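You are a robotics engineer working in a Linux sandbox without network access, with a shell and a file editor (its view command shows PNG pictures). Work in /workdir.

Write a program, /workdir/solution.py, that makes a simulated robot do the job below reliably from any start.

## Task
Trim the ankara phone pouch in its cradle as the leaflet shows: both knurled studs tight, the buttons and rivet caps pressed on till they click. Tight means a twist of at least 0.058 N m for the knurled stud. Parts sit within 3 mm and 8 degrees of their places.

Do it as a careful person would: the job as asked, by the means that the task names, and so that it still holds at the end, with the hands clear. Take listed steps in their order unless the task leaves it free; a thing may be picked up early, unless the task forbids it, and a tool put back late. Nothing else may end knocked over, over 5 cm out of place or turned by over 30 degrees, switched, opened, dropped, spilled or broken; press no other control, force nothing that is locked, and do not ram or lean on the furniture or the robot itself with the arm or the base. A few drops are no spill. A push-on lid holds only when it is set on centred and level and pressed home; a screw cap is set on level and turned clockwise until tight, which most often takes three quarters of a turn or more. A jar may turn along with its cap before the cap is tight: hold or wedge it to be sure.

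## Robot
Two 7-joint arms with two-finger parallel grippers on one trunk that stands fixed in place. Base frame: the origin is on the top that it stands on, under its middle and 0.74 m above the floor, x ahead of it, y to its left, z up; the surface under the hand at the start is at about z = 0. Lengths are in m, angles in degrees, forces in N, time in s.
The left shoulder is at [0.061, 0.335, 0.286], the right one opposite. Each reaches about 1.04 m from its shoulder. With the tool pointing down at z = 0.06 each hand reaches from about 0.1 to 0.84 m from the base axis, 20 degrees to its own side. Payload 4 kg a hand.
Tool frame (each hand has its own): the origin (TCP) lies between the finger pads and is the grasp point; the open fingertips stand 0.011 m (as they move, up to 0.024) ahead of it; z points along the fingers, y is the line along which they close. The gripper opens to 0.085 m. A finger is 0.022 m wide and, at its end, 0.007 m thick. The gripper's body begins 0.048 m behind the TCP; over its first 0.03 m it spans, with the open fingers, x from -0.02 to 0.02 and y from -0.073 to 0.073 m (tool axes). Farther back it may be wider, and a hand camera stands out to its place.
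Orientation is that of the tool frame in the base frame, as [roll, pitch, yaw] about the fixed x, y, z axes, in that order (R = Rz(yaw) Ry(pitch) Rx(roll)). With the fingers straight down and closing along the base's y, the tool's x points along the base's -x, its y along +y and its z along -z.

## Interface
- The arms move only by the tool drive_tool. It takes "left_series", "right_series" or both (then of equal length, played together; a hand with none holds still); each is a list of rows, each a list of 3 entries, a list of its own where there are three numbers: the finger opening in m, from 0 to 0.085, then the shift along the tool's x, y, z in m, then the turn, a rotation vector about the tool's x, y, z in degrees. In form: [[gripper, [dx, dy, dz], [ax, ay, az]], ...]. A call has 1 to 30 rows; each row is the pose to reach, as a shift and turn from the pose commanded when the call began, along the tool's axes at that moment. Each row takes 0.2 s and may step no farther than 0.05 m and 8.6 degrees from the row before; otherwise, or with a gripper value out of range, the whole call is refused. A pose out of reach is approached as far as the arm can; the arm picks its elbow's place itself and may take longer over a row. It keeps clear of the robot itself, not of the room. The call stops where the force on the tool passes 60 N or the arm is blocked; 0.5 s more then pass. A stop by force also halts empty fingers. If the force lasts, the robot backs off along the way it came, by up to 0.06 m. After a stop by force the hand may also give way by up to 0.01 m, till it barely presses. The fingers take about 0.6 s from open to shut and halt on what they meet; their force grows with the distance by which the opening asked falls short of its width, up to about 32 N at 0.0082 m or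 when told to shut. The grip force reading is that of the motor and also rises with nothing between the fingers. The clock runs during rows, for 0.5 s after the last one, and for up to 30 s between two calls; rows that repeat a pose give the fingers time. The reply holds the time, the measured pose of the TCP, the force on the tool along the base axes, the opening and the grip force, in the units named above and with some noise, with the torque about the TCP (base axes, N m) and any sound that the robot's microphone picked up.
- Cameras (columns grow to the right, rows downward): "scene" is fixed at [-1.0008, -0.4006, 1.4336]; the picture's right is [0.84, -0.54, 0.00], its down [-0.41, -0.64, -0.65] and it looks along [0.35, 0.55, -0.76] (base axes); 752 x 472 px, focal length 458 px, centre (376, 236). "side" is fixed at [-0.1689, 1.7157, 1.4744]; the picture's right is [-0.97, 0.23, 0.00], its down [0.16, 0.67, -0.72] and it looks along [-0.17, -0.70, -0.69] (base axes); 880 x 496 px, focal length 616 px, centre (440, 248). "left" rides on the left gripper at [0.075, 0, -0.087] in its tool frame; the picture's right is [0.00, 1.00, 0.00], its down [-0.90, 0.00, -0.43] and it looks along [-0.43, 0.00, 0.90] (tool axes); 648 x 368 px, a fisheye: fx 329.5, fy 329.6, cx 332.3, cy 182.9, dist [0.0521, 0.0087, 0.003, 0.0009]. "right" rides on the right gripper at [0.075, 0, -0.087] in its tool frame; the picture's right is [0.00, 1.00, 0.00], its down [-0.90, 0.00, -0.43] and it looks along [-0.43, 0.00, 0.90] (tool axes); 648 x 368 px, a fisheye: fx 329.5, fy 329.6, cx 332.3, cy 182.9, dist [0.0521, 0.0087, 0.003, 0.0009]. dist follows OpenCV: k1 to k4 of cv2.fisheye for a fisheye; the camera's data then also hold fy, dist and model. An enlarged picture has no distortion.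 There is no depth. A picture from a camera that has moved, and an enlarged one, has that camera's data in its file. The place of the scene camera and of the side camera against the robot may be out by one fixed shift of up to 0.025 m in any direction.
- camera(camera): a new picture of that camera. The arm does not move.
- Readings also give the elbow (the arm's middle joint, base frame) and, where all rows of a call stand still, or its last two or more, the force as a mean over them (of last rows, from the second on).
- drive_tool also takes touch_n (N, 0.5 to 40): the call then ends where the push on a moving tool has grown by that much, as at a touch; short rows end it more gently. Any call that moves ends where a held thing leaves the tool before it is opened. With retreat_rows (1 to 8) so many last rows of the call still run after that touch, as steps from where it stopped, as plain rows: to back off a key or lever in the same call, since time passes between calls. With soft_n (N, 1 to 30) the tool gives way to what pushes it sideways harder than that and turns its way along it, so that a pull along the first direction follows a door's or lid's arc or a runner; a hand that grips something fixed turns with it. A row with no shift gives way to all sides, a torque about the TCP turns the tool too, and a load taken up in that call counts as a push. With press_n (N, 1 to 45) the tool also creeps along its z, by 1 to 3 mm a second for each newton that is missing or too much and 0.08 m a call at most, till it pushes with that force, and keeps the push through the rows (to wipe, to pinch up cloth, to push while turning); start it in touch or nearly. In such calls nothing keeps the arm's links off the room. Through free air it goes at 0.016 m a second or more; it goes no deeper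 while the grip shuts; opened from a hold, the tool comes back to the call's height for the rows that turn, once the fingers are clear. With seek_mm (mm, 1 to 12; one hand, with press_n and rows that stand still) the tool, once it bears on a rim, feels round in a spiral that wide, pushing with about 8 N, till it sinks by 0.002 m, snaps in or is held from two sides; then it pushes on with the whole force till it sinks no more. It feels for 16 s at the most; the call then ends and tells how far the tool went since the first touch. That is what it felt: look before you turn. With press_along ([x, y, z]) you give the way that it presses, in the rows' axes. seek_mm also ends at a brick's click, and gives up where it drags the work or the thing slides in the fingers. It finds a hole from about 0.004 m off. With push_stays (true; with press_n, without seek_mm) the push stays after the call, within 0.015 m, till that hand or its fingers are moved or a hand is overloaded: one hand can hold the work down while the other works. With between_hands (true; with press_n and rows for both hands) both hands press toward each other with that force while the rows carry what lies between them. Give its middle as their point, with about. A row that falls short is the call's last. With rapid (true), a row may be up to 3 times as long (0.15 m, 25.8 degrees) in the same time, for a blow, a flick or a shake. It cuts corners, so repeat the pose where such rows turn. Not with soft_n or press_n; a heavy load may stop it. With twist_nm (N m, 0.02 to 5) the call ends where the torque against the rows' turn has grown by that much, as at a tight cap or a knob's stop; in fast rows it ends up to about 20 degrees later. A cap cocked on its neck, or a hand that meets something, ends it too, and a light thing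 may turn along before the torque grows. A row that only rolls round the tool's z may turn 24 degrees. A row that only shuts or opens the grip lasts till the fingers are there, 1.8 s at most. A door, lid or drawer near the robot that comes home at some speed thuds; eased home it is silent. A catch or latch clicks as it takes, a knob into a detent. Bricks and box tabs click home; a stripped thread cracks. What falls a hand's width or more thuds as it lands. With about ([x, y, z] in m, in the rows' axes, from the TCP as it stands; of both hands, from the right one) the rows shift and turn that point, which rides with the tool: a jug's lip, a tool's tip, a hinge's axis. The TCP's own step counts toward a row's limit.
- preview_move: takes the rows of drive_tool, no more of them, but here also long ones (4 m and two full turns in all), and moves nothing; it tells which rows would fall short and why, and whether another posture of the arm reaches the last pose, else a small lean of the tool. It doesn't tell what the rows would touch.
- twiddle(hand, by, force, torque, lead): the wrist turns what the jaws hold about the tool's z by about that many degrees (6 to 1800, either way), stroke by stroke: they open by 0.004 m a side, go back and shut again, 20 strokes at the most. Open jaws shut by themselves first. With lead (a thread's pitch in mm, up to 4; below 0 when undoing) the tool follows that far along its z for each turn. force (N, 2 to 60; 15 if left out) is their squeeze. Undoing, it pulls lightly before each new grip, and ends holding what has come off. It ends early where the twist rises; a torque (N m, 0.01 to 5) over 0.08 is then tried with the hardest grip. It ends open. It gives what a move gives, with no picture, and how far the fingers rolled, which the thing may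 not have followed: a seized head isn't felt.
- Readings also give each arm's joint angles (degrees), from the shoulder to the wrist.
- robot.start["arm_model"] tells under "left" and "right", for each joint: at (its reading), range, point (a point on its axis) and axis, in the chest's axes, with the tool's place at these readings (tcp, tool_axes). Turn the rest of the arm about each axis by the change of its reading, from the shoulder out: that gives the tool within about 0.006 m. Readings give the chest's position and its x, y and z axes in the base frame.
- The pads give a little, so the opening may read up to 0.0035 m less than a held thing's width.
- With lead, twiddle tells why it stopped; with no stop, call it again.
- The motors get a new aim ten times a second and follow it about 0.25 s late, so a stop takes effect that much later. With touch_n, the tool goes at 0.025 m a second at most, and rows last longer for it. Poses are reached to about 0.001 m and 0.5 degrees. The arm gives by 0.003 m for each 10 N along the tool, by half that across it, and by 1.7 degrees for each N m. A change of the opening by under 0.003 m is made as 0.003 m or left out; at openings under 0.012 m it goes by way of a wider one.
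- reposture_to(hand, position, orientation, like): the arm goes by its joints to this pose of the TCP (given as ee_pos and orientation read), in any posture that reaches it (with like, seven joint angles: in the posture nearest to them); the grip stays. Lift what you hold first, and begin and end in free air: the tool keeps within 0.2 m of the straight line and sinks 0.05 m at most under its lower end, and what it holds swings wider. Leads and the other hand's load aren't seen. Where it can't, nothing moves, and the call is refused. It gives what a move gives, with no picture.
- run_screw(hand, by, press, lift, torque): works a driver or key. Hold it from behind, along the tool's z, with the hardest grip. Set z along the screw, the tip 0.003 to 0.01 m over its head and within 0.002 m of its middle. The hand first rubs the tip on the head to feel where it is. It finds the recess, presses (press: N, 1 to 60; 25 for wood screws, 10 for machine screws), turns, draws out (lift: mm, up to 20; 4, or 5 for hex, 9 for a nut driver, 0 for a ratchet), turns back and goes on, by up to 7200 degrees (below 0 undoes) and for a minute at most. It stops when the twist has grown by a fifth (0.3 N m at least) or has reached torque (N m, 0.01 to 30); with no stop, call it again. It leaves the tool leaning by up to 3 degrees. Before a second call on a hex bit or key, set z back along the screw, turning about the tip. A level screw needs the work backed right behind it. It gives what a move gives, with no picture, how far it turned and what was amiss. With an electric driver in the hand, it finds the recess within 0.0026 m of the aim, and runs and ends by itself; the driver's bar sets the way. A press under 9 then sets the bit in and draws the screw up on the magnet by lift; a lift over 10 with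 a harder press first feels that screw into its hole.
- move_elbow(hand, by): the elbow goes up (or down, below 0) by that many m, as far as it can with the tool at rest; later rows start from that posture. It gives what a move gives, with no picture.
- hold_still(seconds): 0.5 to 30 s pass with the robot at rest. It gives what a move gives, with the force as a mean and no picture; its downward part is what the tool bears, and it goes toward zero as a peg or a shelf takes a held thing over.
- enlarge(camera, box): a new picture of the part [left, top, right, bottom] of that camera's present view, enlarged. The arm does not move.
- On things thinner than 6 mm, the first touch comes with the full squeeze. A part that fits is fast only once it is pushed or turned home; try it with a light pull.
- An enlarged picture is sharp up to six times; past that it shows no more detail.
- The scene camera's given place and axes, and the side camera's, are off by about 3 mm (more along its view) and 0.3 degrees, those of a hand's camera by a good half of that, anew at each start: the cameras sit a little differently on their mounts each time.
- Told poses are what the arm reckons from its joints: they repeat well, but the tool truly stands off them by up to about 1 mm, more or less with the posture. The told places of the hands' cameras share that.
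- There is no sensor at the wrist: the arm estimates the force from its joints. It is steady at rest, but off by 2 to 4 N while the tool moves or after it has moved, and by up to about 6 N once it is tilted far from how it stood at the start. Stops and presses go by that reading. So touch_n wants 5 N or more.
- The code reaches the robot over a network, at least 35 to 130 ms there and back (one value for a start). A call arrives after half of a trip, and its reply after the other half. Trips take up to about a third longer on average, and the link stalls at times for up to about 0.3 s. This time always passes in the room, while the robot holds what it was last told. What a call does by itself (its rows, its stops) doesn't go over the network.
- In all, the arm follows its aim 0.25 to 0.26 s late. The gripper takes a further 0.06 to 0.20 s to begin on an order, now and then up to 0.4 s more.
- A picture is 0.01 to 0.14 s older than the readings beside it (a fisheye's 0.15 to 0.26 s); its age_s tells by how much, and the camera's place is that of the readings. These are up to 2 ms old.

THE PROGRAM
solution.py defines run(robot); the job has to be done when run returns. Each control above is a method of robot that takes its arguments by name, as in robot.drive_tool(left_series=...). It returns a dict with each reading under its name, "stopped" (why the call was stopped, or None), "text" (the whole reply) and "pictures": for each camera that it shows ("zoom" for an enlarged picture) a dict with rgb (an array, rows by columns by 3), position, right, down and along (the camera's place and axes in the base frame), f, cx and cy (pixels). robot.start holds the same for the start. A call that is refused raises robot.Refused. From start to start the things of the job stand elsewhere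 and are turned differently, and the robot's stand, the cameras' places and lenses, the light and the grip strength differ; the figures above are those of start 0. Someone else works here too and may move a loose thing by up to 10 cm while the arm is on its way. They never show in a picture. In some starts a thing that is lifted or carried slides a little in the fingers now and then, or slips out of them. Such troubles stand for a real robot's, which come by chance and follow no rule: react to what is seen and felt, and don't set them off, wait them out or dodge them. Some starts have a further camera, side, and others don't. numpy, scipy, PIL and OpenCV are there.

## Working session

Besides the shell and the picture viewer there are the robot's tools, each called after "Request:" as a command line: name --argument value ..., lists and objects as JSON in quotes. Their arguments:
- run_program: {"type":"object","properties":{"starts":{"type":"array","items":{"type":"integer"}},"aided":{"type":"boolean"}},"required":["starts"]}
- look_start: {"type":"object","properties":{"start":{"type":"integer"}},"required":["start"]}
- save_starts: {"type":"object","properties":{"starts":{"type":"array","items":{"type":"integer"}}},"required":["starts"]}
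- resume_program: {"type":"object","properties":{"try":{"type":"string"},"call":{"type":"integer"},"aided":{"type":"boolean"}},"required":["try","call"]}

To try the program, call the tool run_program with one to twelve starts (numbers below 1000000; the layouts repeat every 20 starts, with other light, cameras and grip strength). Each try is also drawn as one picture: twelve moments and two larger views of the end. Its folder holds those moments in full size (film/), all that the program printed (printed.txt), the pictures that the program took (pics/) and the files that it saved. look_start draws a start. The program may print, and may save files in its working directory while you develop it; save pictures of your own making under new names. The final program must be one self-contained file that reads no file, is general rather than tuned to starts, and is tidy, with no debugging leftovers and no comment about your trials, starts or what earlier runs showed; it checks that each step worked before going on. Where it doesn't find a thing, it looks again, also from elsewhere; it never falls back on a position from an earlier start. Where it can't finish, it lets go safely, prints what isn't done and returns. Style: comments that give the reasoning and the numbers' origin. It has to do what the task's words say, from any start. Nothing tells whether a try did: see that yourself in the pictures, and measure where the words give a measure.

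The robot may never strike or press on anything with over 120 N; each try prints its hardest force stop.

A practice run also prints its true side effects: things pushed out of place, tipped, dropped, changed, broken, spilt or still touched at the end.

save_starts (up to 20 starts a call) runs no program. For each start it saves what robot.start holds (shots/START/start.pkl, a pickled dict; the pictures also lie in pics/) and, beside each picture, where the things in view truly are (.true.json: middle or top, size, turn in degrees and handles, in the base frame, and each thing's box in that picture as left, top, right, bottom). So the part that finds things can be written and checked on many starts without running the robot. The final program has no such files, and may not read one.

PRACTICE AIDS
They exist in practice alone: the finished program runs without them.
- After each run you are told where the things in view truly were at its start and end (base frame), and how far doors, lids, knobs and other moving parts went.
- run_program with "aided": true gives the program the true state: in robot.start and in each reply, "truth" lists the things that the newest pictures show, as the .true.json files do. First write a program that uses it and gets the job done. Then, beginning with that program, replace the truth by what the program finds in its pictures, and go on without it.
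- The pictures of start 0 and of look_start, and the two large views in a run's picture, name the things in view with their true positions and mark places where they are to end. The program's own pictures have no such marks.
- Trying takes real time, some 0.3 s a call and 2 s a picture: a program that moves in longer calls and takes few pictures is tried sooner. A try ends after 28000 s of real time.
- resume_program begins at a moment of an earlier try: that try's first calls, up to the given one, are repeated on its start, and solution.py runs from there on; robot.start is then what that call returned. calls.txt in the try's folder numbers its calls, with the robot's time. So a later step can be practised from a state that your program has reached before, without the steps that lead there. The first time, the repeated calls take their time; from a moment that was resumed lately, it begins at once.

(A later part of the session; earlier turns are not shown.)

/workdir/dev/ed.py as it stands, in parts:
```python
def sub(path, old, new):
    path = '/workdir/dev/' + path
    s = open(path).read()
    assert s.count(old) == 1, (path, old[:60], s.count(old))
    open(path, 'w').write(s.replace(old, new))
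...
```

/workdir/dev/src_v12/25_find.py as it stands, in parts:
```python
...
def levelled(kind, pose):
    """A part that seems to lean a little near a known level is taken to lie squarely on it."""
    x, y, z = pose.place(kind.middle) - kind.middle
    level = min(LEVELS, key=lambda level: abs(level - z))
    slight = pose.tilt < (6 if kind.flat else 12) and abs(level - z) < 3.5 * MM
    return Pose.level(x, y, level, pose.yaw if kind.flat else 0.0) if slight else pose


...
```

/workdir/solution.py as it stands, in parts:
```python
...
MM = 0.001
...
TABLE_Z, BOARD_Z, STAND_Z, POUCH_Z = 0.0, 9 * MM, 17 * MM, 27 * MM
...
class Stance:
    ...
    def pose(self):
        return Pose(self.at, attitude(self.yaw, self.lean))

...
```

```bash
cd /workdir && cat > /tmp/e4.py <<'EOF'
import sys; sys.path.insert(0,'/workdir/dev')
from ed import sub
sub('src/25_find.py','''    slight = pose.tilt < (6 if kind.flat else 12) and abs(level - z) < 3.5 * MM
''','''    # A dome's tilt is hard to see, and on a stand a peg keeps it upright.
    most = 6 if kind.flat else 22 if level == STAND_Z and kind.snaps else 12
    slight = pose.tilt < most and abs(level - z) < 3.5 * MM
''')
EOF
python3 /tmp/e4.py && bash dev/build.sh && rm -rf dev/src_v13 && cp -r dev/src dev/src_v13 && awk 'length>104{print FILENAME": "FNR}' solution.py; grep -n -i "start [0-9]\|trial\|run [0-9]\|debug\|open(\|truth" solution.py; python3 -m pyflakes solution.py 2>&1 | head; python3 -c "import solution"; wc -l solution.py; sed -n '/def escape/,/plan.cost < 35/p' solution.py; cat dev/src/20_view.py dev/src/30_pouch.py
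```

```text
1647:        by hand, since the other hand has to make way for each trial.  Those of a band are much
1779:        for trial, off in enumerate(1.3 * MM * np.array([0 * X, 0 * X, X, -X, Y, -Y])):
1784:            seen = trial % 2 == kind.metal and self.refit(hand, kind, hand.tool @ gripped, 2.5 * MM)
python3.13: No module named pyflakes
1987 solution.py
    def escape(self, hands, points, way):
        """(cost, distance) of the best place to grip a flat part at, if it is slid along a way.
        points lie in its middle plane."""
        def overlap(points):
            return sum(np.sum(block.distance(points) < -0.5 * MM) for block in self.blocks)

        lying = Pose.level(*self.pose.at[:2], underside(self.kind, self.pose), self.pose.yaw)
        ends = [(math.inf, 0.0)]
        for far in np.arange(10, 71, 10) * MM:
            if overlap(points + far * way) > overlap(points):
                break
            there = lying.shifted(far * way)
            tries = itertools.product(replace(self, pose=there).both_ways(), hands, (0, 12))
            cramped = min((plan.cost for planner, hand, lean in tries
                           for plan in planner.picks(hand, lean, 0.0)), default=40)
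            propped = bool(overlap(there.place(self.pose.local(points))))
            ends.append((cramped + 6 * propped + far / (10 * MM), far))
        return min(ends)

    def sweeps(self, hands, start, end, yaws, leans, cost, on_top):
        """Plans that take the shut fingertips along a line."""
        for hand, yaw, lean in itertools.product(hands, yaws, leans):
            yaw = hand.easy_yaw + wrap(yaw - hand.easy_yaw)
            line = [Stance(tip - attitude(yaw, lean)[:, 2] * fingertip(0.0), yaw, lean)
                    for tip in np.linspace(start, end, 6)]
            room = max(self.cost(hand, stance, 2 * MM, shut=True) for stance in line)
            yield Plan(cost + room + lean / 4, hand, line[0], drop=line[-1], on_top=on_top)

    def strokes(self, hands):
        """Plans that slide a flat part toward more room with the shut fingertips: from behind an
        edge or, less surely, by pressing on its top."""
        kind, pose, plans = self.kind, self.pose, []
        points = pose.place(grid(Pose(kind.middle), *(kind.size[:2] / 2 - MM), 2 * MM).reshape(-1, 3))
        middle, ground = pose.place(kind.middle), underside(kind, pose)
        top = points[np.linalg.norm(points - middle, axis=1) < 0.012, 2].max() + 2 * MM
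        for angle in range(0, 360, 30):
            heading = pose.yaw + angle
            way = turn(Z, heading) @ X
            cost, far = self.escape(hands, points, way)
            if cost >= 20:
                continue
            # The fingers shove with their narrow sides, which are upright and 11 mm off their middle.
            centre, length = grip_span(kind, pose, heading - 90)
            behind = np.array([*centre[:2], ground + 2 * MM]) - (length / 2 + 11 * MM + MARGIN) * way
            for share in (0, 0.15, -0.15, 0.3, -0.3) if angle % 90 == 0 else ():
                start = behind + share * grip_span(kind, pose, heading)[1] * np.cross(Z, way)
                plans += self.sweeps(hands, start, start + (far + MARGIN) * way,
                                     (heading, heading + 180), (0,), cost + 12 * abs(share), False)
            # Down a slope the fingertips mostly slide, and the part stays.  Else it follows about
            # half of a stroke; over 35 mm the fingertips would run off it.
            cost += 10 + 20 * max(0.0, way @ pose.axes[:, 2])
            end = np.array([*middle[:2], ground + kind.size[2]]) + min(2 * far, 35 * MM) * way
            plans += self.sweeps(hands, np.array([*middle[:2], top]), end,
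                                 pose.yaw + np.arange(0, 360, 45), (0, 12), cost, True)
        return [plan for plan in plans if plan.cost < 35]


# ---------------------------------------------------------------------------- pictures

class View:
    """One hand-camera picture, fisheye or enlarged, with the geometry to measure in it."""

    def __init__(self, picture, tool, mount):
        self.rgb, self.tool = picture["rgb"], tool
        self.f, self.centre = picture["f"], np.array([picture["cx"], picture["cy"]])
        self.dist = picture.get("dist")
        axes = np.array([picture[name] for name in ("right", "down", "along")], float).T
        self.told = tool.inverse() @ Pose(np.array(picture["position"], float), axes)
        self.remount(mount)
        self._cache = {}

    def remount(self, mount):
        """Corrects the camera's told place by a small motion in the tool's frame."""
        self.camera = self.tool @ mount @ self.told

    def project(self, points):
        seen = self.camera.local(points)
        depth = np.maximum(seen[..., 2:], 1e-6)
        if self.dist is None:
            return self.centre + self.f * seen[..., :2] / depth
        off_axis = np.maximum(np.hypot(seen[..., :1], seen[..., 1:2]), 1e-9)
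        angle = np.arctan2(off_axis, depth)
        bent = angle * np.polyval([*self.dist[::-1], 1.0], angle ** 2)
        return self.centre + self.f * bent * seen[..., :2] / off_axis

    def inside(self, pixels, margin=2):
        size = np.array(self.rgb.shape[1::-1])
        return np.all((pixels >= margin) & (pixels < size - margin), axis=-1)

    def scale(self, point):
        """Pixels per m at a point."""
        return self.f / norm(point - self.camera.at)

    def plan(self, points):
        """The picture resampled at a grid of points, and which of them it shows."""
        pixels = self.project(points).astype(np.float32)
        # Rays that pass the open fingertips on the far side are hidden, but for the gap.
        rays = self.tool.local(points) - self.told.at
        passing = self.told.at + rays * (0.1 / np.maximum(rays[..., 2:], 1e-6))
        clear = (passing[..., 0] > 0.014) | ((abs(passing[..., 1]) < 0.038) & (passing[..., 0] > -0.05))
        shown = self.inside(pixels) & clear
        middle = tuple(n // 2 for n in points.shape[:2])
        shrink = norm(points[0, 1] - points[0, 0]) * self.scale(points[middle])
        smooth = cv2.GaussianBlur(self.rgb, (0, 0), 0.4 * shrink) if shrink > 1.5 else self.rgb
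        return cv2.remap(smooth, pixels, None, cv2.INTER_LINEAR), shown

    def showing(self, rgb):
        """The same view with another picture."""
        view = copy.copy(self)
        view.rgb, view._cache = rgb, {}
        return view

    def cover(self, kind, pose):
        """A mask of the pixels that a thing covers, with a rim of 1.5 mm."""
        mask = np.zeros(self.rgb.shape[:2], np.uint8)
        pixels = np.clip(self.project(pose.place(kind.cloud)), -9999, 9999)
        hull = cv2.convexHull(pixels.astype(np.int32))
        cv2.fillConvexPoly(mask, hull, 1)
        return cv2.polylines(mask, [hull], True, 1, math.ceil(3 * MM * self.scale(pose.at)))

    def painted(self, mask):
        """The same view with the masked pixels in a dark teal, which no part has."""
        return self.showing(np.where(mask[..., None], np.uint8([40, 55, 52]), self.rgb))

    def patches(self, colour, point):
        """The same view, light where it has a colour and dark elsewhere."""
        shrink = 1 / (self.scale(point) * 0.4 * MM)
        small = cv2.resize(self.rgb, None, fx=shrink, fy=shrink, interpolation=cv2.INTER_AREA)
        likeness = colour_map(small, colour, 0.4 * MM).astype(np.float32)
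        if colour == "navy":
            # Its white dots and seams, under 2.8 mm wide, belong to it.
            likeness = cv2.morphologyEx(likeness, cv2.MORPH_CLOSE,
                                        cv2.getStructuringElement(cv2.MORPH_ELLIPSE, (7, 7)))
        likeness = cv2.resize(likeness, self.rgb.shape[1::-1])
        return self.showing(np.dstack([100 + 150 * likeness] * 3).astype(np.uint8))

    def filtered(self, blur):
        """After a blur of so many pixels: the colour gradient's products (xx, xy, yy), and the
        lightness.  The logarithm makes what is in the hand's shadow count as in the sun."""
        blur = round(max(blur, 1.0) * 4) / 4
        if blur not in self._cache:
            image = cv2.GaussianBlur(np.log(self.rgb.astype(np.float32) + 25.0), (0, 0), blur)
            gx, gy = (cv2.Sobel(image, cv2.CV_32F, *d, scale=blur / 8) for d in ((1, 0), (0, 1)))
            self._cache[blur] = (np.dstack([g.sum(-1) for g in (gx * gx, gx * gy, gy * gy)]),
                                 image.mean(-1))
        return self._cache[blur]


def wide(views):
    """The fisheye pictures among views, without the enlarged ones."""
    return [view for view in views if view.dist is not None]


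def sample(image, pixels):
    """Values of an image at a two-dimensional array of pixel places."""
    return cv2.remap(image, pixels.astype(np.float32), None, cv2.INTER_LINEAR)


def grid(frame, half_x, half_y, step):
    """Points on a frame's x-y plane; columns run along x and rows along y."""
    xs, ys = (np.arange(-round(h / step), round(h / step) + 1) * step for h in (half_x, half_y))
    gx, gy = np.meshgrid(xs, ys)
    return frame.place(np.stack([gx, gy, 0 * gx], -1))


# ------------------------------------------------------------------------------- pouch

def spot_pouch(views):
    """The pouch's pose to a few mm, from pictures of the whole table."""
    table = grid(Pose.level(0.35, 0.1, POUCH_Z), 0.3, 0.55, 4 * MM)
    found = candidates(views, CLOTH, table, 1)
    if not found or found[0][0] < 0.4:
        return None
    points = grid(found[0][1], 0.12, 0.08, 1.5 * MM)
    plans = [view.plan(points) for view in views]
    cloth, navy = (sum(colour_map(rgb, colour, 1.5 * MM) * shown for rgb, shown in plans)
                   / np.maximum(sum(shown for _, shown in plans), 1) for colour in ("cloth", "navy"))
    score, yaw = match_shape(cloth.astype(np.float32), CLOTH.cloud, 1.5 * MM, range(-9, 10))
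    best = np.unravel_index(score.argmax(), score.shape)
    rows = len(navy) // 2
    end = 0 if navy[rows:].sum() > navy[:rows].sum() else 180
    return Pose.level(*points[best], found[0][1].yaw + yaw[best] + end)


def fit_pins(view, guess):
    """The pouch's pose as one close picture of its bare pins shows it."""
    tries = [slide_outline([view], PINS, guess @ Pose.level(0, 0, 0, yaw), 8 * MM, 0.6 * MM)
             for yaw in range(-5, 6)]
    pose = max(tries, key=lambda t: t[0])[1]
    tries = [slide_outline([view], PINS, pose.nudged(np.array([0, 0, rise, 0, 0, yaw])), 2 * MM)
             for yaw in (-0.5, 0, 0.5) for rise in (-2 * MM, 0, 2 * MM)]
    pose = fit_outline([view], PINS, max(tries, key=lambda t: t[0])[1], SLIDE + RISE + SPIN)[1]
    return fit_outline([view], PINS, pose, FREE)


def solve_mount(views, poses):
    """The correction of a camera's mount that makes its views of the pins agree.

    An error of the mount turns with the wrist while the pouch stays, so views at several
    yaws tell the two apart.  Gives the correction, the pouch's pose and the misfit in m.
    """
    marks = PINS.cloud[::12]
    pixels = [view.project(pose.place(marks)) for view, pose in zip(views, poses)]
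    start = Pose.level(*poses[0].at[:2], POUCH_Z, poses[0].yaw)

    def unpack(x):
        return (Pose(np.zeros(3)).nudged(np.r_[x[:3] * MM, x[3:6]]),
                start.nudged(np.array([x[6] * MM, x[7] * MM, 0, 0, 0, x[8]])))

    def misfit(x):
        mount, pouch = unpack(x)
        errors = []
        for view, seen in zip(views, pixels):
            view.remount(mount)
            error = (view.project(pouch.place(marks)) - seen) / view.scale(pouch.at) / MM
            errors.append(error[view.inside(seen)].ravel())
        # The mount is within about 2 mm and 0.2 degrees of what is told.
        return np.concatenate(errors + [x[:3] / 2, x[3:6] / 0.2])

    best = least_squares(misfit, np.zeros(9))
    return (*unpack(best.x), float(np.sqrt(np.mean(misfit(best.x)[:-6] ** 2))) * MM)


class Pouch:
    """Where the pouch lies.  It has about 1 mm of play in its cradle, and its pins get
    covered, so it is found anew before each step by the print on its cloth."""

    STEP, HALF = 0.2 * MM, (0.089, 0.049)

    def __init__(self, pose):
        self.pose = pose
        self.marks, self.looks = np.zeros((0, 3)), np.zeros((0, 128), np.float32)
        self.print = 0.0

    def pattern(self, view, pose):
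        """The print seen from above, if the pouch lay at pose, with the light evened out."""
        rgb, shown = view.plan(grid(pose, *self.HALF, self.STEP))
        log = np.log(rgb[..., 0].astype(np.float32) + 15.0)
        return (log - cv2.GaussianBlur(log, (0, 0), 15)) * shown, shown

    def features(self, view, pose):
        """Places on the pouch's top, in its frame, and looks of spots in the print."""
        pattern, shown = self.pattern(view, pose)
        spots, looks = cv2.SIFT_create(2500).detectAndCompute(
            np.clip(128 + 110 * pattern, 0, 255).astype(np.uint8),
            cv2.erode(shown.astype(np.uint8), np.ones((15, 15))))
        marks = np.reshape([(*spot.pt, 0) for spot in spots], (-1, 3)) * self.STEP - [*self.HALF, 0]
        return marks, looks if spots else self.looks[:0]

    def raised(self, view, marks, heights):
        """Where marks that seem to lie on the pouch's top are, if they lie so much higher."""
        eye = self.pose.local(view.camera.at)
        return marks + (eye - marks) * np.reshape(heights, (-1, 1)) / eye[2]

    def learn(self, view, pose):
        marks, looks = self.features(view, pose)
        self.marks, self.looks = np.r_[self.marks, marks], np.r_[self.looks, looks]
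        self.print = self.print + self.pattern(view, pose)[0]

    def learn_patch(self, view, place):
        """Takes the dots on a flat part for marks too, since it hides those under it."""
        marks, looks = self.features(view, self.pose)
        marks = self.raised(view, marks, place.kind.size[2])
        on_it = (abs(marks - np.multiply(place.seat, MM)) < place.kind.size / 2)[:, :2].all(1)
        self.marks, self.looks = np.r_[self.marks, marks[on_it]], np.r_[self.looks, looks[on_it]]

    def without_print(self, view):
        """The view with the bare print painted out, which leaves what lies on the pouch.

        The band and the large button are of the same cloth as the pouch's stripe.  A view too
        coarse to recognise the print loses the whole top.
        """
        twin = copy.copy(self)
        if not twin.locate(view):
            return view.painted(view.cover(CLOTH, self.pose))
        seen, known = (cv2.GaussianBlur(image, (0, 0), 2.5)
                       for image in (self.pattern(view, twin.pose)[0], self.print))
        both, a, b = (cv2.GaussianBlur(product, (0, 0), 1.6 * MM / self.STEP)
                      for product in (seen * known, seen ** 2, known ** 2))
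        bare = cv2.morphologyEx((both > 0.6 * np.sqrt(a * b)).astype(np.uint8), cv2.MORPH_OPEN,
                                np.ones((15, 15)))
        pixels = view.project(grid(twin.pose, *self.HALF, self.STEP)[bare > 0]).round().astype(int)
        mask = np.zeros(view.rgb.shape[:2], np.uint8)
        mask[tuple(pixels[view.inside(pixels)].T[::-1])] = 1
        return view.painted(cv2.dilate(mask, np.ones((5, 5))))

    def locate(self, view, reach=8 * MM):
        """Updates the pose from a close picture; tells whether the print was recognised."""
        if not len(self.marks):
            return False
        marks, looks = self.features(view, self.pose)
        pairs, tree = [], cKDTree(self.marks[:, :2])
        for mark, look, near in zip(marks, looks, tree.query_ball_point(marks[:, :2], reach)):
            unlike = np.linalg.norm(self.looks[near] - look, axis=1)
            if near and unlike.min() < 200:
                pairs.append((self.marks[near[unlike.argmin()]], mark))
        if len(pairs) < 40:
            return False
        known, seen = np.array(pairs).transpose(1, 0, 2)
        seen = self.raised(view, seen, known[:, 2])
        motion, agree = cv2.estimateAffinePartial2D(known[:, :2] / MM, seen[:, :2] / MM,
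                                                    ransacReprojThreshold=0.25)
        # A few marks in a cluster would give the turn and the scale badly: it takes as much as
        # 40 of them that lie 15 mm from their middle.
        known = known[agree[:, 0] > 0]
        if len(known) < 40 or norm(known - known.mean(0)) < math.sqrt(40) * 15 * MM:
            return False
        # A print that looks too large lies nearer the camera: the scale gives the height.
        scale, yaw = np.hypot(*motion[:, 0]), math.degrees(math.atan2(motion[1, 0], motion[0, 0]))
        middle = self.pose.place([*motion[:, 2] * MM, 0.0])
        at = view.camera.at + (middle - view.camera.at) / scale
        if abs(at[2] - POUCH_Z) > 4 * MM:
            return False
        self.pose = Pose.level(*at, self.pose.yaw + yaw)
        return True
```

```bash
cd /workdir && cat > /tmp/e5.py <<'EOF'
import sys; sys.path.insert(0,'/workdir/dev')
from ed import sub
sub('src/60_job.py','has to make way for each trial.','has to make way for each check.')
sub('src/60_job.py','for trial, off in enumerate(','for misses, off in enumerate(')
sub('src/60_job.py','seen = trial % 2 == kind.metal','seen = misses % 2 == kind.metal')
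EOF
python3 /tmp/e5.py && bash dev/build.sh && rm -rf dev/src_v13 && cp -r dev/src dev/src_v13 && awk 'length>104{print FILENAME": "FNR}' solution.py; python3 -c "import solution" && tail -12 solution.py && md5sum solution.py && cp solution.py dev/solution_v13.py
```

```text
            self.persist(self.fit, place)


def run(robot):
    job = Job(robot)
    for step in (job.trim, job.free_hands):
        try:
            step()
        except (Trouble, robot.Refused) as trouble:
            print(f"Giving up: {trouble}")
    missing = [place.kind.name for place in LEAFLET_STEPS if place not in job.done]
    print("Not done: " + ", ".join(missing) if missing else "The pouch is trimmed.")
7748610fffb79e6f2e3b408825384505  solution.py
```

Request:
run_program --starts '[100,101,102,103,104,105,106,107,108,109]'

```text
start 100: the program ran to its end; ended at 1120 s after 570 calls; force stops 0; side effects: none; picture: runs/030_start100/film.png
truly, at the start (base frame, m): dotted pocket band middle [0.377, 0.34, 0.019], turned -90.0 degrees; yellow closing tab middle [0.287, -0.041, 0.019], turned -90.0 degrees; strap loop middle [0.362, -0.024, 0.019], turned -90.0 degrees; strap loop middle [0.362, -0.119, 0.019], turned -90.0 degrees; knurled stud middle [0.439, 0.242, 0.015], turned -70.0 degrees; knurled stud middle [0.499, 0.212, 0.006], turned 173.0 degrees; rivet cap middle [0.407, 0.415, 0.021], turned -90.0 degrees; rivet cap middle [0.352, 0.415, 0.021], turned -90.0 degrees; large button middle [0.287, -0.115, 0.023], turned -90.0 degrees; green covered button middle [0.272, 0.36, 0.022], turned -90.0 degrees; orange covered button middle [0.272, 0.415, 0.022], turned -90.0 degrees; white covered button middle [0.272, 0.305, 0.022], turned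 -90.0 degrees; pouch leaflet middle [0.624, 0.129, 0.133], turned -89.0 degrees; pouch work board middle [0.342, 0.15, 0.01], turned -90.0 degrees; stiffened phone pouch middle [0.302, 0.15, 0.025], turned -90.0 degrees; folded green pouch middle [0.26, 0.75, 0.009], turned -86.0 degrees
truly, at the end (base frame, m): dotted pocket band middle [0.302, 0.209, 0.029], turned -90.0 degrees; yellow closing tab middle [0.302, 0.096, 0.029], turned -90.0 degrees; strap loop middle [0.337, 0.094, 0.029], turned -90.0 degrees; strap loop middle [0.268, 0.093, 0.029], turned -89.0 degrees; knurled stud middle [0.338, 0.098, 0.037], turned -83.0 degrees; knurled stud middle [0.268, 0.098, 0.037], turned 101.0 degrees; rivet cap middle [0.268, 0.209, 0.035], turned -89.0 degrees; rivet cap middle [0.336, 0.209, 0.035], turned -90.0 degrees; large button middle [0.303, 0.113, 0.037], turned -91.0 degrees; green covered button middle [0.272, 0.16, 0.032], turned -90.0 degrees; orange covered button middle [0.303, 0.16, 0.032], turned -91.0 degrees; white covered button middle [0.334, 0.16, 0.032], turned -90.0 degrees; folded green pouch middle [0.26, 0.75, 0.009], turned -86.0 degrees; folded orange pouch middle [0.16, 0.715, 0.009], turned -96.0 degrees; coiled strap middle [0.06, 0.731, 0.009], turned 90.0 degrees; pink mailer right lid wing middle [0.283, 0.943, 0.002], turned to 0.0 degrees (shut 90.0, open 0.0)
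truly, parts that move: pink mailer right lid wing turns from 90 (shut) to 0 (open) degrees: 0 at the start, 0 to 0 on the way, 0 at the end
The pouch is trimmed.

start 101: the program ran to its end; ended at 1089 s after 574 calls; force stops 0; side effects: none; picture: runs/030_start101/film.png
truly, at the start (base frame, m): dotted pocket band middle [0.377, 0.34, 0.019], turned -90.0 degrees; yellow closing tab middle [0.287, -0.041, 0.019], turned -90.0 degrees; strap loop middle [0.362, -0.024, 0.019], turned -90.0 degrees; strap loop middle [0.362, -0.119, 0.019], turned -90.0 degrees; knurled stud middle [0.221, -0.142, 0.015], turned -71.0 degrees; knurled stud middle [0.402, -0.137, 0.015], turned 8.0 degrees; rivet cap middle [0.407, 0.415, 0.021], turned -90.0 degrees; rivet cap middle [0.352, 0.415, 0.021], turned -90.0 degrees; large button middle [0.287, -0.115, 0.023], turned -90.0 degrees; green covered button middle [0.272, 0.36, 0.022], turned -90.0 degrees; orange covered button middle [0.272, 0.415, 0.022], turned -90.0 degrees; white covered button middle [0.272, 0.305, 0.022], turned -90.0 degrees; stiffened phone pouch middle [0.302, 0.15, 0.025], turned -90.0 degrees; pouch work board middle [0.342, 0.15, 0.01], turned -90.0 degrees; pouch leaflet middle [0.61, 0.125, 0.133], turned -86.0 degrees; folded green pouch middle [0.26, 0.75, 0.009], turned -86.0 degrees
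truly, at the end (base frame, m): dotted pocket band middle [0.302, 0.209, 0.029], turned -89.0 degrees; yellow closing tab middle [0.304, 0.096, 0.029], turned -88.0 degrees; strap loop middle [0.339, 0.094, 0.029], turned -89.0 degrees; strap loop middle [0.27, 0.093, 0.029], turned -88.0 degrees; knurled stud middle [0.339, 0.098, 0.037], turned -87.0 degrees; knurled stud middle [0.269, 0.097, 0.037], turned -14.0 degrees; rivet cap middle [0.268, 0.208, 0.035], turned -85.0 degrees; rivet cap middle [0.336, 0.209, 0.035], turned -90.0 degrees; large button middle [0.304, 0.113, 0.037], turned -89.0 degrees; green covered button middle [0.272, 0.159, 0.032], turned -89.0 degrees; orange covered button middle [0.303, 0.16, 0.032], turned -90.0 degrees; white covered button middle [0.334, 0.16, 0.032], turned -89.0 degrees; folded green pouch middle [0.26, 0.75, 0.009], turned -86.0 degrees; folded orange pouch middle [0.16, 0.715, 0.009], turned -96.0 degrees; coiled strap middle [0.06, 0.731, 0.009], turned 90.0 degrees; pink mailer right lid wing middle [0.283, 0.943, 0.002], turned to 0.0 degrees (shut 90.0, open 0.0)
truly, parts that move: pink mailer right lid wing turns from 90 (shut) to 0 (open) degrees: 0 at the start, 0 to 0 on the way, 0 at the end
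The pouch is trimmed.

start 102: the program ran to its end; ended at 1127 s after 583 calls; force stops 0; side effects: none; picture: runs/030_start102/film.png
truly, at the start (base frame, m): dotted pocket band middle [0.377, 0.34, 0.019], turned -90.0 degrees; yellow closing tab middle [0.287, -0.041, 0.019], turned -90.0 degrees; strap loop middle [0.362, -0.024, 0.019], turned -90.0 degrees; strap loop middle [0.362, -0.119, 0.019], turned -90.0 degrees; knurled stud middle [0.449, -0.135, 0.015], turned -169.0 degrees; knurled stud middle [0.418, -0.16, 0.015], turned -165.0 degrees; rivet cap middle [0.407, 0.415, 0.021], turned -90.0 degrees; rivet cap middle [0.352, 0.415, 0.021], turned -90.0 degrees; large button middle [0.287, -0.115, 0.023], turned -90.0 degrees; green covered button middle [0.272, 0.36, 0.022], turned -90.0 degrees; orange covered button middle [0.272, 0.415, 0.022], turned -90.0 degrees; white covered button middle [0.272, 0.305, 0.022], turned -90.0 degrees; stiffened phone pouch middle [0.302, 0.15, 0.025], turned -90.0 degrees; pouch work board middle [0.342, 0.15, 0.01], turned -90.0 degrees; pouch leaflet middle [0.61, 0.159, 0.133], turned -89.0 degrees; folded green pouch middle [0.26, 0.75, 0.009], turned -86.0 degrees
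truly, at the end (base frame, m): dotted pocket band middle [0.304, 0.207, 0.029], turned -90.0 degrees; yellow closing tab middle [0.304, 0.096, 0.029], turned -89.0 degrees; strap loop middle [0.339, 0.093, 0.029], turned -90.0 degrees; strap loop middle [0.269, 0.092, 0.029], turned -90.0 degrees; knurled stud middle [0.339, 0.097, 0.037], turned 175.0 degrees; knurled stud middle [0.269, 0.096, 0.037], turned -180.0 degrees; rivet cap middle [0.269, 0.207, 0.035], turned -89.0 degrees; rivet cap middle [0.337, 0.208, 0.035], turned -90.0 degrees; large button middle [0.304, 0.111, 0.037], turned -90.0 degrees; green covered button middle [0.272, 0.158, 0.032], turned -90.0 degrees; orange covered button middle [0.303, 0.158, 0.032], turned -90.0 degrees; white covered button middle [0.334, 0.159, 0.032], turned -89.0 degrees; folded green pouch middle [0.26, 0.75, 0.009], turned -86.0 degrees; folded orange pouch middle [0.16, 0.715, 0.009], turned -96.0 degrees; coiled strap middle [0.06, 0.731, 0.009], turned 90.0 degrees; pink mailer right lid wing middle [0.283, 0.943, 0.002], turned to 0.0 degrees (shut 90.0, open 0.0)
truly, parts that move: pink mailer right lid wing turns from 90 (shut) to 0 (open) degrees: 0 at the start, 0 to 0 on the way, 0 at the end
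The pouch is trimmed.

start 103: the program ran to its end; ended at 1197 s after 675 calls; force stops 0; side effects: none; picture: runs/030_start103/film.png
truly, at the start (base frame, m): dotted pocket band middle [0.377, 0.34, 0.019], turned -90.0 degrees; yellow closing tab middle [0.287, -0.041, 0.019], turned -90.0 degrees; strap loop middle [0.362, -0.024, 0.019], turned -90.0 degrees; strap loop middle [0.362, -0.119, 0.019], turned -90.0 degrees; knurled stud middle [0.227, 0.093, 0.015], turned 78.0 degrees; knurled stud middle [0.47, -0.208, 0.006], turned -110.0 degrees; rivet cap middle [0.407, 0.415, 0.021], turned -90.0 degrees; rivet cap middle [0.352, 0.415, 0.021], turned -90.0 degrees; large button middle [0.287, -0.115, 0.023], turned -90.0 degrees; green covered button middle [0.272, 0.36, 0.022], turned -90.0 degrees; orange covered button middle [0.272, 0.415, 0.022], turned -90.0 degrees; white covered button middle [0.272, 0.305, 0.022], turned -90.0 degrees; stiffened phone pouch middle [0.302, 0.15, 0.025], turned -90.0 degrees; pouch work board middle [0.342, 0.15, 0.01], turned -90.0 degrees; pouch leaflet middle [0.602, 0.141, 0.133], turned -94.0 degrees; folded green pouch middle [0.26, 0.75, 0.009], turned -86.0 degrees
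truly, at the end (base frame, m): dotted pocket band middle [0.302, 0.208, 0.029], turned -89.0 degrees; yellow closing tab middle [0.304, 0.096, 0.029], turned -90.0 degrees; strap loop middle [0.338, 0.093, 0.029], turned -89.0 degrees; strap loop middle [0.269, 0.093, 0.029], turned -89.0 degrees; knurled stud middle [0.339, 0.097, 0.037], turned 51.0 degrees; knurled stud middle [0.269, 0.096, 0.037], turned -128.0 degrees; rivet cap middle [0.268, 0.207, 0.035], turned -89.0 degrees; rivet cap middle [0.336, 0.208, 0.035], turned -89.0 degrees; large button middle [0.303, 0.112, 0.037], turned -89.0 degrees; green covered button middle [0.272, 0.158, 0.032], turned -89.0 degrees; orange covered button middle [0.303, 0.159, 0.032], turned -91.0 degrees; white covered button middle [0.334, 0.159, 0.032], turned -149.0 degrees; folded green pouch middle [0.26, 0.75, 0.009], turned -86.0 degrees; folded orange pouch middle [0.16, 0.715, 0.009], turned -96.0 degrees; coiled strap middle [0.061, 0.731, 0.009], turned 90.0 degrees; pink mailer right lid wing middle [0.283, 0.943, 0.002], turned to 0.0 degrees (shut 90.0, open 0.0)
truly, parts that move: pink mailer right lid wing turns from 90 (shut) to 0 (open) degrees: 0 at the start, 0 to 0 on the way, 0 at the end
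Mishap: the white button does not feel to be on its pin
The pouch is trimmed.

start 104: the program ran to its end; ended at 1137 s after 572 calls; force stops 0; side effects: none; picture: runs/030_start104/film.png
truly, at the start (base frame, m): dotted pocket band middle [0.327, 0.39, 0.019], turned -90.0 degrees; yellow closing tab middle [0.237, 0.009, 0.019], turned -90.0 degrees; strap loop middle [0.312, 0.026, 0.019], turned -90.0 degrees; strap loop middle [0.312, -0.069, 0.019], turned -90.0 degrees; knurled stud middle [0.176, -0.193, 0.006], turned 97.0 degrees; knurled stud middle [0.146, 0.152, 0.006], turned 167.0 degrees; rivet cap middle [0.357, 0.465, 0.021], turned -90.0 degrees; rivet cap middle [0.302, 0.465, 0.021], turned -90.0 degrees; large button middle [0.237, -0.065, 0.023], turned -90.0 degrees; green covered button middle [0.222, 0.41, 0.022], turned -90.0 degrees; orange covered button middle [0.222, 0.465, 0.022], turned -90.0 degrees; white covered button middle [0.222, 0.355, 0.022], turned -90.0 degrees; pouch work board middle [0.292, 0.2, 0.01], turned -90.0 degrees; stiffened phone pouch middle [0.252, 0.2, 0.025], turned -90.0 degrees; pouch leaflet middle [0.543, 0.251, 0.133], turned -90.0 degrees
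truly, at the end (base frame, m): dotted pocket band middle [0.254, 0.26, 0.029], turned -90.0 degrees; yellow closing tab middle [0.254, 0.148, 0.029], turned -91.0 degrees; strap loop middle [0.289, 0.145, 0.029], turned -91.0 degrees; strap loop middle [0.219, 0.145, 0.029], turned -90.0 degrees; knurled stud middle [0.219, 0.149, 0.037], turned 79.0 degrees; knurled stud middle [0.289, 0.149, 0.037], turned 150.0 degrees; rivet cap middle [0.22, 0.26, 0.035], turned -93.0 degrees; rivet cap middle [0.288, 0.26, 0.035], turned -90.0 degrees; large button middle [0.254, 0.164, 0.037], turned -90.0 degrees; green covered button middle [0.223, 0.211, 0.032], turned -90.0 degrees; orange covered button middle [0.254, 0.211, 0.032], turned -91.0 degrees; white covered button middle [0.285, 0.211, 0.032], turned -90.0 degrees; folded green pouch middle [0.21, 0.8, 0.009], turned -86.0 degrees; folded orange pouch middle [0.11, 0.765, 0.009], turned -96.0 degrees
The pouch is trimmed.

start 105: the program ran to its end; ended at 1213 s after 644 calls; force stops 0; side effects: none; picture: runs/030_start105/film.png
truly, at the start (base frame, m): dotted pocket band middle [0.377, 0.39, 0.019], turned -90.0 degrees; yellow closing tab middle [0.287, 0.009, 0.019], turned -90.0 degrees; strap loop middle [0.362, 0.026, 0.019], turned -90.0 degrees; strap loop middle [0.362, -0.069, 0.019], turned -90.0 degrees; knurled stud middle [0.134, 0.004, 0.006], turned -68.0 degrees; knurled stud middle [0.409, -0.101, 0.015], turned -65.0 degrees; rivet cap middle [0.407, 0.465, 0.021], turned -90.0 degrees; rivet cap middle [0.352, 0.465, 0.021], turned -90.0 degrees; large button middle [0.287, -0.065, 0.023], turned -90.0 degrees; green covered button middle [0.272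, 0.41, 0.022], turned -90.0 degrees; orange covered button middle [0.272, 0.465, 0.022], turned -90.0 degrees; white covered button middle [0.272, 0.355, 0.022], turned -90.0 degrees; stiffened phone pouch middle [0.302, 0.2, 0.025], turned -90.0 degrees; pouch work board middle [0.342, 0.2, 0.01], turned -90.0 degrees; folded green pouch middle [0.26, 0.8, 0.009], turned -86.0 degrees; pouch leaflet middle [0.609, 0.196, 0.133], turned -92.0 degrees
truly, at the end (base frame, m): dotted pocket band middle [0.304, 0.259, 0.029], turned -90.0 degrees; yellow closing tab middle [0.304, 0.147, 0.029], turned -89.0 degrees; strap loop middle [0.339, 0.144, 0.029], turned -91.0 degrees; strap loop middle [0.269, 0.144, 0.029], turned -90.0 degrees; knurled stud middle [0.339, 0.148, 0.037], turned -80.0 degrees; knurled stud middle [0.269, 0.148, 0.037], turned -76.0 degrees; rivet cap middle [0.27, 0.259, 0.035], turned -90.0 degrees; rivet cap middle [0.338, 0.259, 0.035], turned -90.0 degrees; large button middle [0.304, 0.163, 0.037], turned -90.0 degrees; green covered button middle [0.273, 0.21, 0.032], turned -90.0 degrees; orange covered button middle [0.304, 0.21, 0.032], turned -91.0 degrees; white covered button middle [0.335, 0.21, 0.032], turned -90.0 degrees; folded green pouch middle [0.26, 0.8, 0.009], turned -86.0 degrees; folded orange pouch middle [0.16, 0.765, 0.009], turned -96.0 degrees; coiled strap middle [0.061, 0.781, 0.009], turned 90.0 degrees
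Mishap: the knurled stud is no longer where it was
The pouch is trimmed.

start 106: the program ran to its end; ended at 1125 s after 570 calls; force stops 0; side effects: none; picture: runs/030_start106/film.png
truly, at the start (base frame, m): dotted pocket band middle [0.377, 0.34, 0.019], turned -90.0 degrees; yellow closing tab middle [0.287, -0.041, 0.019], turned -90.0 degrees; strap loop middle [0.362, -0.024, 0.019], turned -90.0 degrees; strap loop middle [0.362, -0.119, 0.019], turned -90.0 degrees; knurled stud middle [0.412, 0.039, 0.015], turned 61.0 degrees; knurled stud middle [0.579, -0.099, 0.006], turned -29.0 degrees; rivet cap middle [0.407, 0.415, 0.021], turned -90.0 degrees; rivet cap middle [0.352, 0.415, 0.021], turned -90.0 degrees; large button middle [0.287, -0.115, 0.023], turned -90.0 degrees; green covered button middle [0.272, 0.36, 0.022], turned -90.0 degrees; orange covered button middle [0.272, 0.415, 0.022], turned -90.0 degrees; white covered button middle [0.272, 0.305, 0.022], turned -90.0 degrees; pouch leaflet middle [0.624, 0.192, 0.133], turned -92.0 degrees; pouch work board middle [0.342, 0.15, 0.01], turned -90.0 degrees; stiffened phone pouch middle [0.302, 0.15, 0.025], turned -90.0 degrees
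truly, at the end (base frame, m): dotted pocket band middle [0.304, 0.209, 0.029], turned -90.0 degrees; yellow closing tab middle [0.303, 0.096, 0.029], turned -90.0 degrees; strap loop middle [0.339, 0.094, 0.029], turned -91.0 degrees; strap loop middle [0.27, 0.093, 0.029], turned -88.0 degrees; knurled stud middle [0.339, 0.098, 0.037], turned 52.0 degrees; knurled stud middle [0.269, 0.097, 0.037], turned -39.0 degrees; rivet cap middle [0.27, 0.208, 0.035], turned -89.0 degrees; rivet cap middle [0.338, 0.209, 0.035], turned -91.0 degrees; large button middle [0.304, 0.113, 0.037], turned -90.0 degrees; green covered button middle [0.273, 0.159, 0.032], turned -89.0 degrees; orange covered button middle [0.304, 0.16, 0.032], turned -90.0 degrees; white covered button middle [0.335, 0.16, 0.032], turned -90.0 degrees; folded green pouch middle [0.26, 0.75, 0.009], turned -86.0 degrees; folded orange pouch middle [0.16, 0.715, 0.009], turned -96.0 degrees; coiled strap middle [0.06, 0.731, 0.009], turned 90.0 degrees; pink mailer right lid wing middle [0.283, 0.943, 0.002], turned to 0.0 degrees (shut 90.0, open 0.0)
truly, parts that move: pink mailer right lid wing turns from 90 (shut) to 0 (open) degrees: 0 at the start, 0 to 0 on the way, 0 at the end
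The pouch is trimmed.

start 107: the program ran to its end; ended at 1145 s after 588 calls; force stops 0; side effects: none; picture: runs/030_start107/film.png
truly, at the start (base frame, m): dotted pocket band middle [0.377, 0.44, 0.019], turned -90.0 degrees; yellow closing tab middle [0.287, 0.059, 0.019], turned -90.0 degrees; strap loop middle [0.362, 0.076, 0.019], turned -90.0 degrees; strap loop middle [0.362, -0.019, 0.019], turned -90.0 degrees; knurled stud middle [0.403, -0.117, 0.006], turned -88.0 degrees; knurled stud middle [0.428, 0.113, 0.015], turned 85.0 degrees; rivet cap middle [0.407, 0.515, 0.021], turned -90.0 degrees; rivet cap middle [0.352, 0.515, 0.021], turned -90.0 degrees; large button middle [0.287, -0.015, 0.023], turned -90.0 degrees; green covered button middle [0.272, 0.46, 0.022], turned -90.0 degrees; orange covered button middle [0.272, 0.515, 0.022], turned -90.0 degrees; white covered button middle [0.272, 0.405, 0.022], turned -90.0 degrees; pouch leaflet middle [0.608, 0.258, 0.133], turned -92.0 degrees; pouch work board middle [0.342, 0.25, 0.01], turned -90.0 degrees; stiffened phone pouch middle [0.302, 0.25, 0.025], turned -90.0 degrees
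truly, at the end (base frame, m): dotted pocket band middle [0.304, 0.309, 0.029], turned -90.0 degrees; yellow closing tab middle [0.304, 0.197, 0.029], turned -90.0 degrees; strap loop middle [0.339, 0.194, 0.029], turned -90.0 degrees; strap loop middle [0.27, 0.194, 0.029], turned -89.0 degrees; knurled stud middle [0.269, 0.198, 0.037], turned -105.0 degrees; knurled stud middle [0.339, 0.198, 0.037], turned 64.0 degrees; rivet cap middle [0.27, 0.309, 0.035], turned -90.0 degrees; rivet cap middle [0.338, 0.309, 0.035], turned -91.0 degrees; large button middle [0.304, 0.213, 0.037], turned -90.0 degrees; green covered button middle [0.273, 0.26, 0.032], turned -90.0 degrees; orange covered button middle [0.304, 0.26, 0.032], turned -89.0 degrees; white covered button middle [0.335, 0.26, 0.032], turned -91.0 degrees; folded green pouch middle [0.26, 0.85, 0.009], turned -86.0 degrees; folded orange pouch middle [0.16, 0.815, 0.009], turned -96.0 degrees
The pouch is trimmed.

start 108: the program ran to its end; ended at 1110 s after 582 calls; force stops 0; side effects: none; picture: runs/030_start108/film.png
truly, at the start (base frame, m): dotted pocket band middle [0.377, 0.44, 0.019], turned -90.0 degrees; yellow closing tab middle [0.287, 0.059, 0.019], turned -90.0 degrees; strap loop middle [0.362, 0.076, 0.019], turned -90.0 degrees; strap loop middle [0.362, -0.019, 0.019], turned -90.0 degrees; knurled stud middle [0.41, 0.145, 0.015], turned -8.0 degrees; knurled stud middle [0.184, 0.033, 0.006], turned -14.0 degrees; rivet cap middle [0.407, 0.515, 0.021], turned -90.0 degrees; rivet cap middle [0.352, 0.515, 0.021], turned -90.0 degrees; large button middle [0.287, -0.015, 0.023], turned -90.0 degrees; green covered button middle [0.272,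 0.46, 0.022], turned -90.0 degrees; orange covered button middle [0.272, 0.515, 0.022], turned -90.0 degrees; white covered button middle [0.272, 0.405, 0.022], turned -90.0 degrees; pouch leaflet middle [0.598, 0.34, 0.133], turned -88.0 degrees; stiffened phone pouch middle [0.302, 0.25, 0.025], turned -90.0 degrees; pouch work board middle [0.342, 0.25, 0.01], turned -90.0 degrees
truly, at the end (base frame, m): dotted pocket band middle [0.301, 0.308, 0.029], turned -89.0 degrees; yellow closing tab middle [0.303, 0.197, 0.029], turned -88.0 degrees; strap loop middle [0.338, 0.194, 0.029], turned -89.0 degrees; strap loop middle [0.268, 0.193, 0.029], turned -89.0 degrees; knurled stud middle [0.338, 0.198, 0.037], turned -25.0 degrees; knurled stud middle [0.268, 0.197, 0.037], turned -39.0 degrees; rivet cap middle [0.268, 0.308, 0.035], turned -89.0 degrees; rivet cap middle [0.336, 0.309, 0.035], turned -90.0 degrees; large button middle [0.303, 0.213, 0.037], turned -89.0 degrees; green covered button middle [0.271, 0.259, 0.032], turned -89.0 degrees; orange covered button middle [0.302, 0.26, 0.032], turned -89.0 degrees; white covered button middle [0.333, 0.26, 0.032], turned -90.0 degrees; folded green pouch middle [0.26, 0.85, 0.009], turned -86.0 degrees; folded orange pouch middle [0.16, 0.815, 0.009], turned -96.0 degrees; pouch leaflet middle [0.598, 0.34, 0.133], turned -88.0 degrees
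The pouch is trimmed.

start 109: the program ran to its end; ended at 1160 s after 617 calls; force stops 0; side effects: none; picture: runs/030_start109/film.png
truly, at the start (base frame, m): dotted pocket band middle [0.377, 0.44, 0.019], turned -90.0 degrees; yellow closing tab middle [0.287, 0.059, 0.019], turned -90.0 degrees; strap loop middle [0.362, 0.076, 0.019], turned -90.0 degrees; strap loop middle [0.362, -0.019, 0.019], turned -90.0 degrees; knurled stud middle [0.321, -0.119, 0.006], turned -83.0 degrees; knurled stud middle [0.234, -0.017, 0.015], turned 10.0 degrees; rivet cap middle [0.407, 0.515, 0.021], turned -90.0 degrees; rivet cap middle [0.352, 0.515, 0.021], turned -90.0 degrees; large button middle [0.287, -0.015, 0.023], turned -90.0 degrees; green covered button middle [0.272, 0.46, 0.022], turned -90.0 degrees; orange covered button middle [0.272, 0.515, 0.022], turned -90.0 degrees; white covered button middle [0.272, 0.405, 0.022], turned -90.0 degrees; stiffened phone pouch middle [0.302, 0.25, 0.025], turned -90.0 degrees; pouch work board middle [0.342, 0.25, 0.01], turned -90.0 degrees; pouch leaflet middle [0.605, 0.296, 0.133], turned -92.0 degrees
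truly, at the end (base frame, m): dotted pocket band middle [0.302, 0.309, 0.029], turned -89.0 degrees; yellow closing tab middle [0.303, 0.198, 0.029], turned -89.0 degrees; strap loop middle [0.338, 0.195, 0.029], turned -92.0 degrees; strap loop middle [0.268, 0.194, 0.029], turned -90.0 degrees; knurled stud middle [0.268, 0.198, 0.037], turned -97.0 degrees; knurled stud middle [0.338, 0.199, 0.037], turned -5.0 degrees; rivet cap middle [0.268, 0.309, 0.035], turned -90.0 degrees; rivet cap middle [0.336, 0.31, 0.035], turned -90.0 degrees; large button middle [0.303, 0.213, 0.037], turned -90.0 degrees; green covered button middle [0.272, 0.26, 0.032], turned -89.0 degrees; orange covered button middle [0.303, 0.26, 0.032], turned -89.0 degrees; white covered button middle [0.334, 0.261, 0.032], turned -90.0 degrees; folded green pouch middle [0.26, 0.85, 0.009], turned -86.0 degrees; folded orange pouch middle [0.16, 0.815, 0.009], turned -96.0 degrees
Mishap: the rivet cap is not on its pin
The pouch is trimmed.
```

```bash
cd /workdir; md5sum solution.py; ls runs/030_start103 | head; head -c 1500 runs/030_start103/calls.txt; echo; for s in 100 101 102 103 104 105 106 107 108 109; do f=runs/030_start$s/calls.txt; echo "$s snaps $(grep -aci 'snap\|click' $f) twiddles $(grep -ac twiddle $f) rose $(grep -ac 'rose to' $f) thud $(grep -aci 'thud' $f) crack $(grep -aci crack $f) leaves $(grep -aci 'left the\|leaves' $f)"; done
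```

```text
7748610fffb79e6f2e3b408825384505  solution.py
calls.txt
film
film.png
pics
printed.txt
solution.py
1 4.8 s drive_tool
2 4.9 s preview_move
3 6.6 s drive_tool
4 6.7 s camera
5 6.7 s enlarge
6 6.8 s enlarge
7 6.8 s preview_move
8 8.8 s drive_tool
9 8.8 s camera
10 8.9 s enlarge
11 9.0 s enlarge
12 9.3 s preview_move
13 11.9 s drive_tool
14 11.9 s camera
15 12.0 s enlarge
16 12.1 s enlarge
17 15.4 s drive_tool
18 15.5 s preview_move
19 19.8 s drive_tool
20 19.9 s camera
21 19.9 s enlarge
22 20.0 s enlarge
23 20.1 s preview_move
24 21.8 s drive_tool
25 21.9 s camera
26 21.9 s enlarge
27 22.0 s enlarge
28 32.3 s preview_move
29 35.9 s drive_tool
30 35.9 s enlarge
31 36.2 s preview_move
32 40.1 s drive_tool
33 40.2 s enlarge
34 40.5 s preview_move
35 44.4 s drive_tool
36 44.5 s enlarge
37 50.2 s drive_tool
38 50.2 s preview_move
39 54.2 s drive_tool
40 54.3 s enlarge
41 54.5 s preview_move
42 58.5 s drive_tool
43 58.5 s enlarge
44 58.8 s preview_move
45 62.7 s drive_tool
46 62.8 s enlarge
47 64.0 s preview_move
48 67.2 s drive_tool
49 67.3 s enlarge
50 69.0 s drive_tool
51 69.1 s enlarge
52 73.3 s preview_move
53 75.8 s drive_tool
54 75.8 s enlarge
55 76.8 s drive_tool
56 78.1 s drive_tool
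57 78.9 s drive_tool
58 79.6 s drive_tool
59 81.5 s drive_tool
60 81.5 s enlarge
61 83.0 s drive_tool
62 85.7 s drive_tool
63 85.9 s enlarge
64 86.2 s enlarge
65 87.2 s drive_tool
66 87.9 s drive_tool
67 88.7 s drive_tool
68 91.8 s drive_tool
69 93.0 s drive_tool
70 94.3 s drive_tool
71 94.4 s preview_move
72 96.1 s drive_tool
73 96.2 s enlarge
74 96.5 s enlarge
75 96.7 s preview_move
76 99.8 
100 snaps 0 twiddles 10 rose 0 thud 0 crack 0 leaves 0
101 snaps 0 twiddles 10 rose 0 thud 0 crack 0 leaves 0
102 snaps 0 twiddles 10 rose 0 thud 0 crack 0 leaves 0
103 snaps 0 twiddles 10 rose 0 thud 0 crack 0 leaves 0
104 snaps 0 twiddles 9 rose 0 thud 0 crack 0 leaves 0
105 snaps 0 twiddles 10 rose 0 thud 0 crack 0 leaves 0
106 snaps 0 twiddles 10 rose 0 thud 0 crack 0 leaves 0
107 snaps 0 twiddles 10 rose 0 thud 0 crack 0 leaves 0
108 snaps 0 twiddles 9 rose 0 thud 0 crack 0 leaves 0
109 snaps 0 twiddles 10 rose 0 thud 0 crack 0 leaves 0
```

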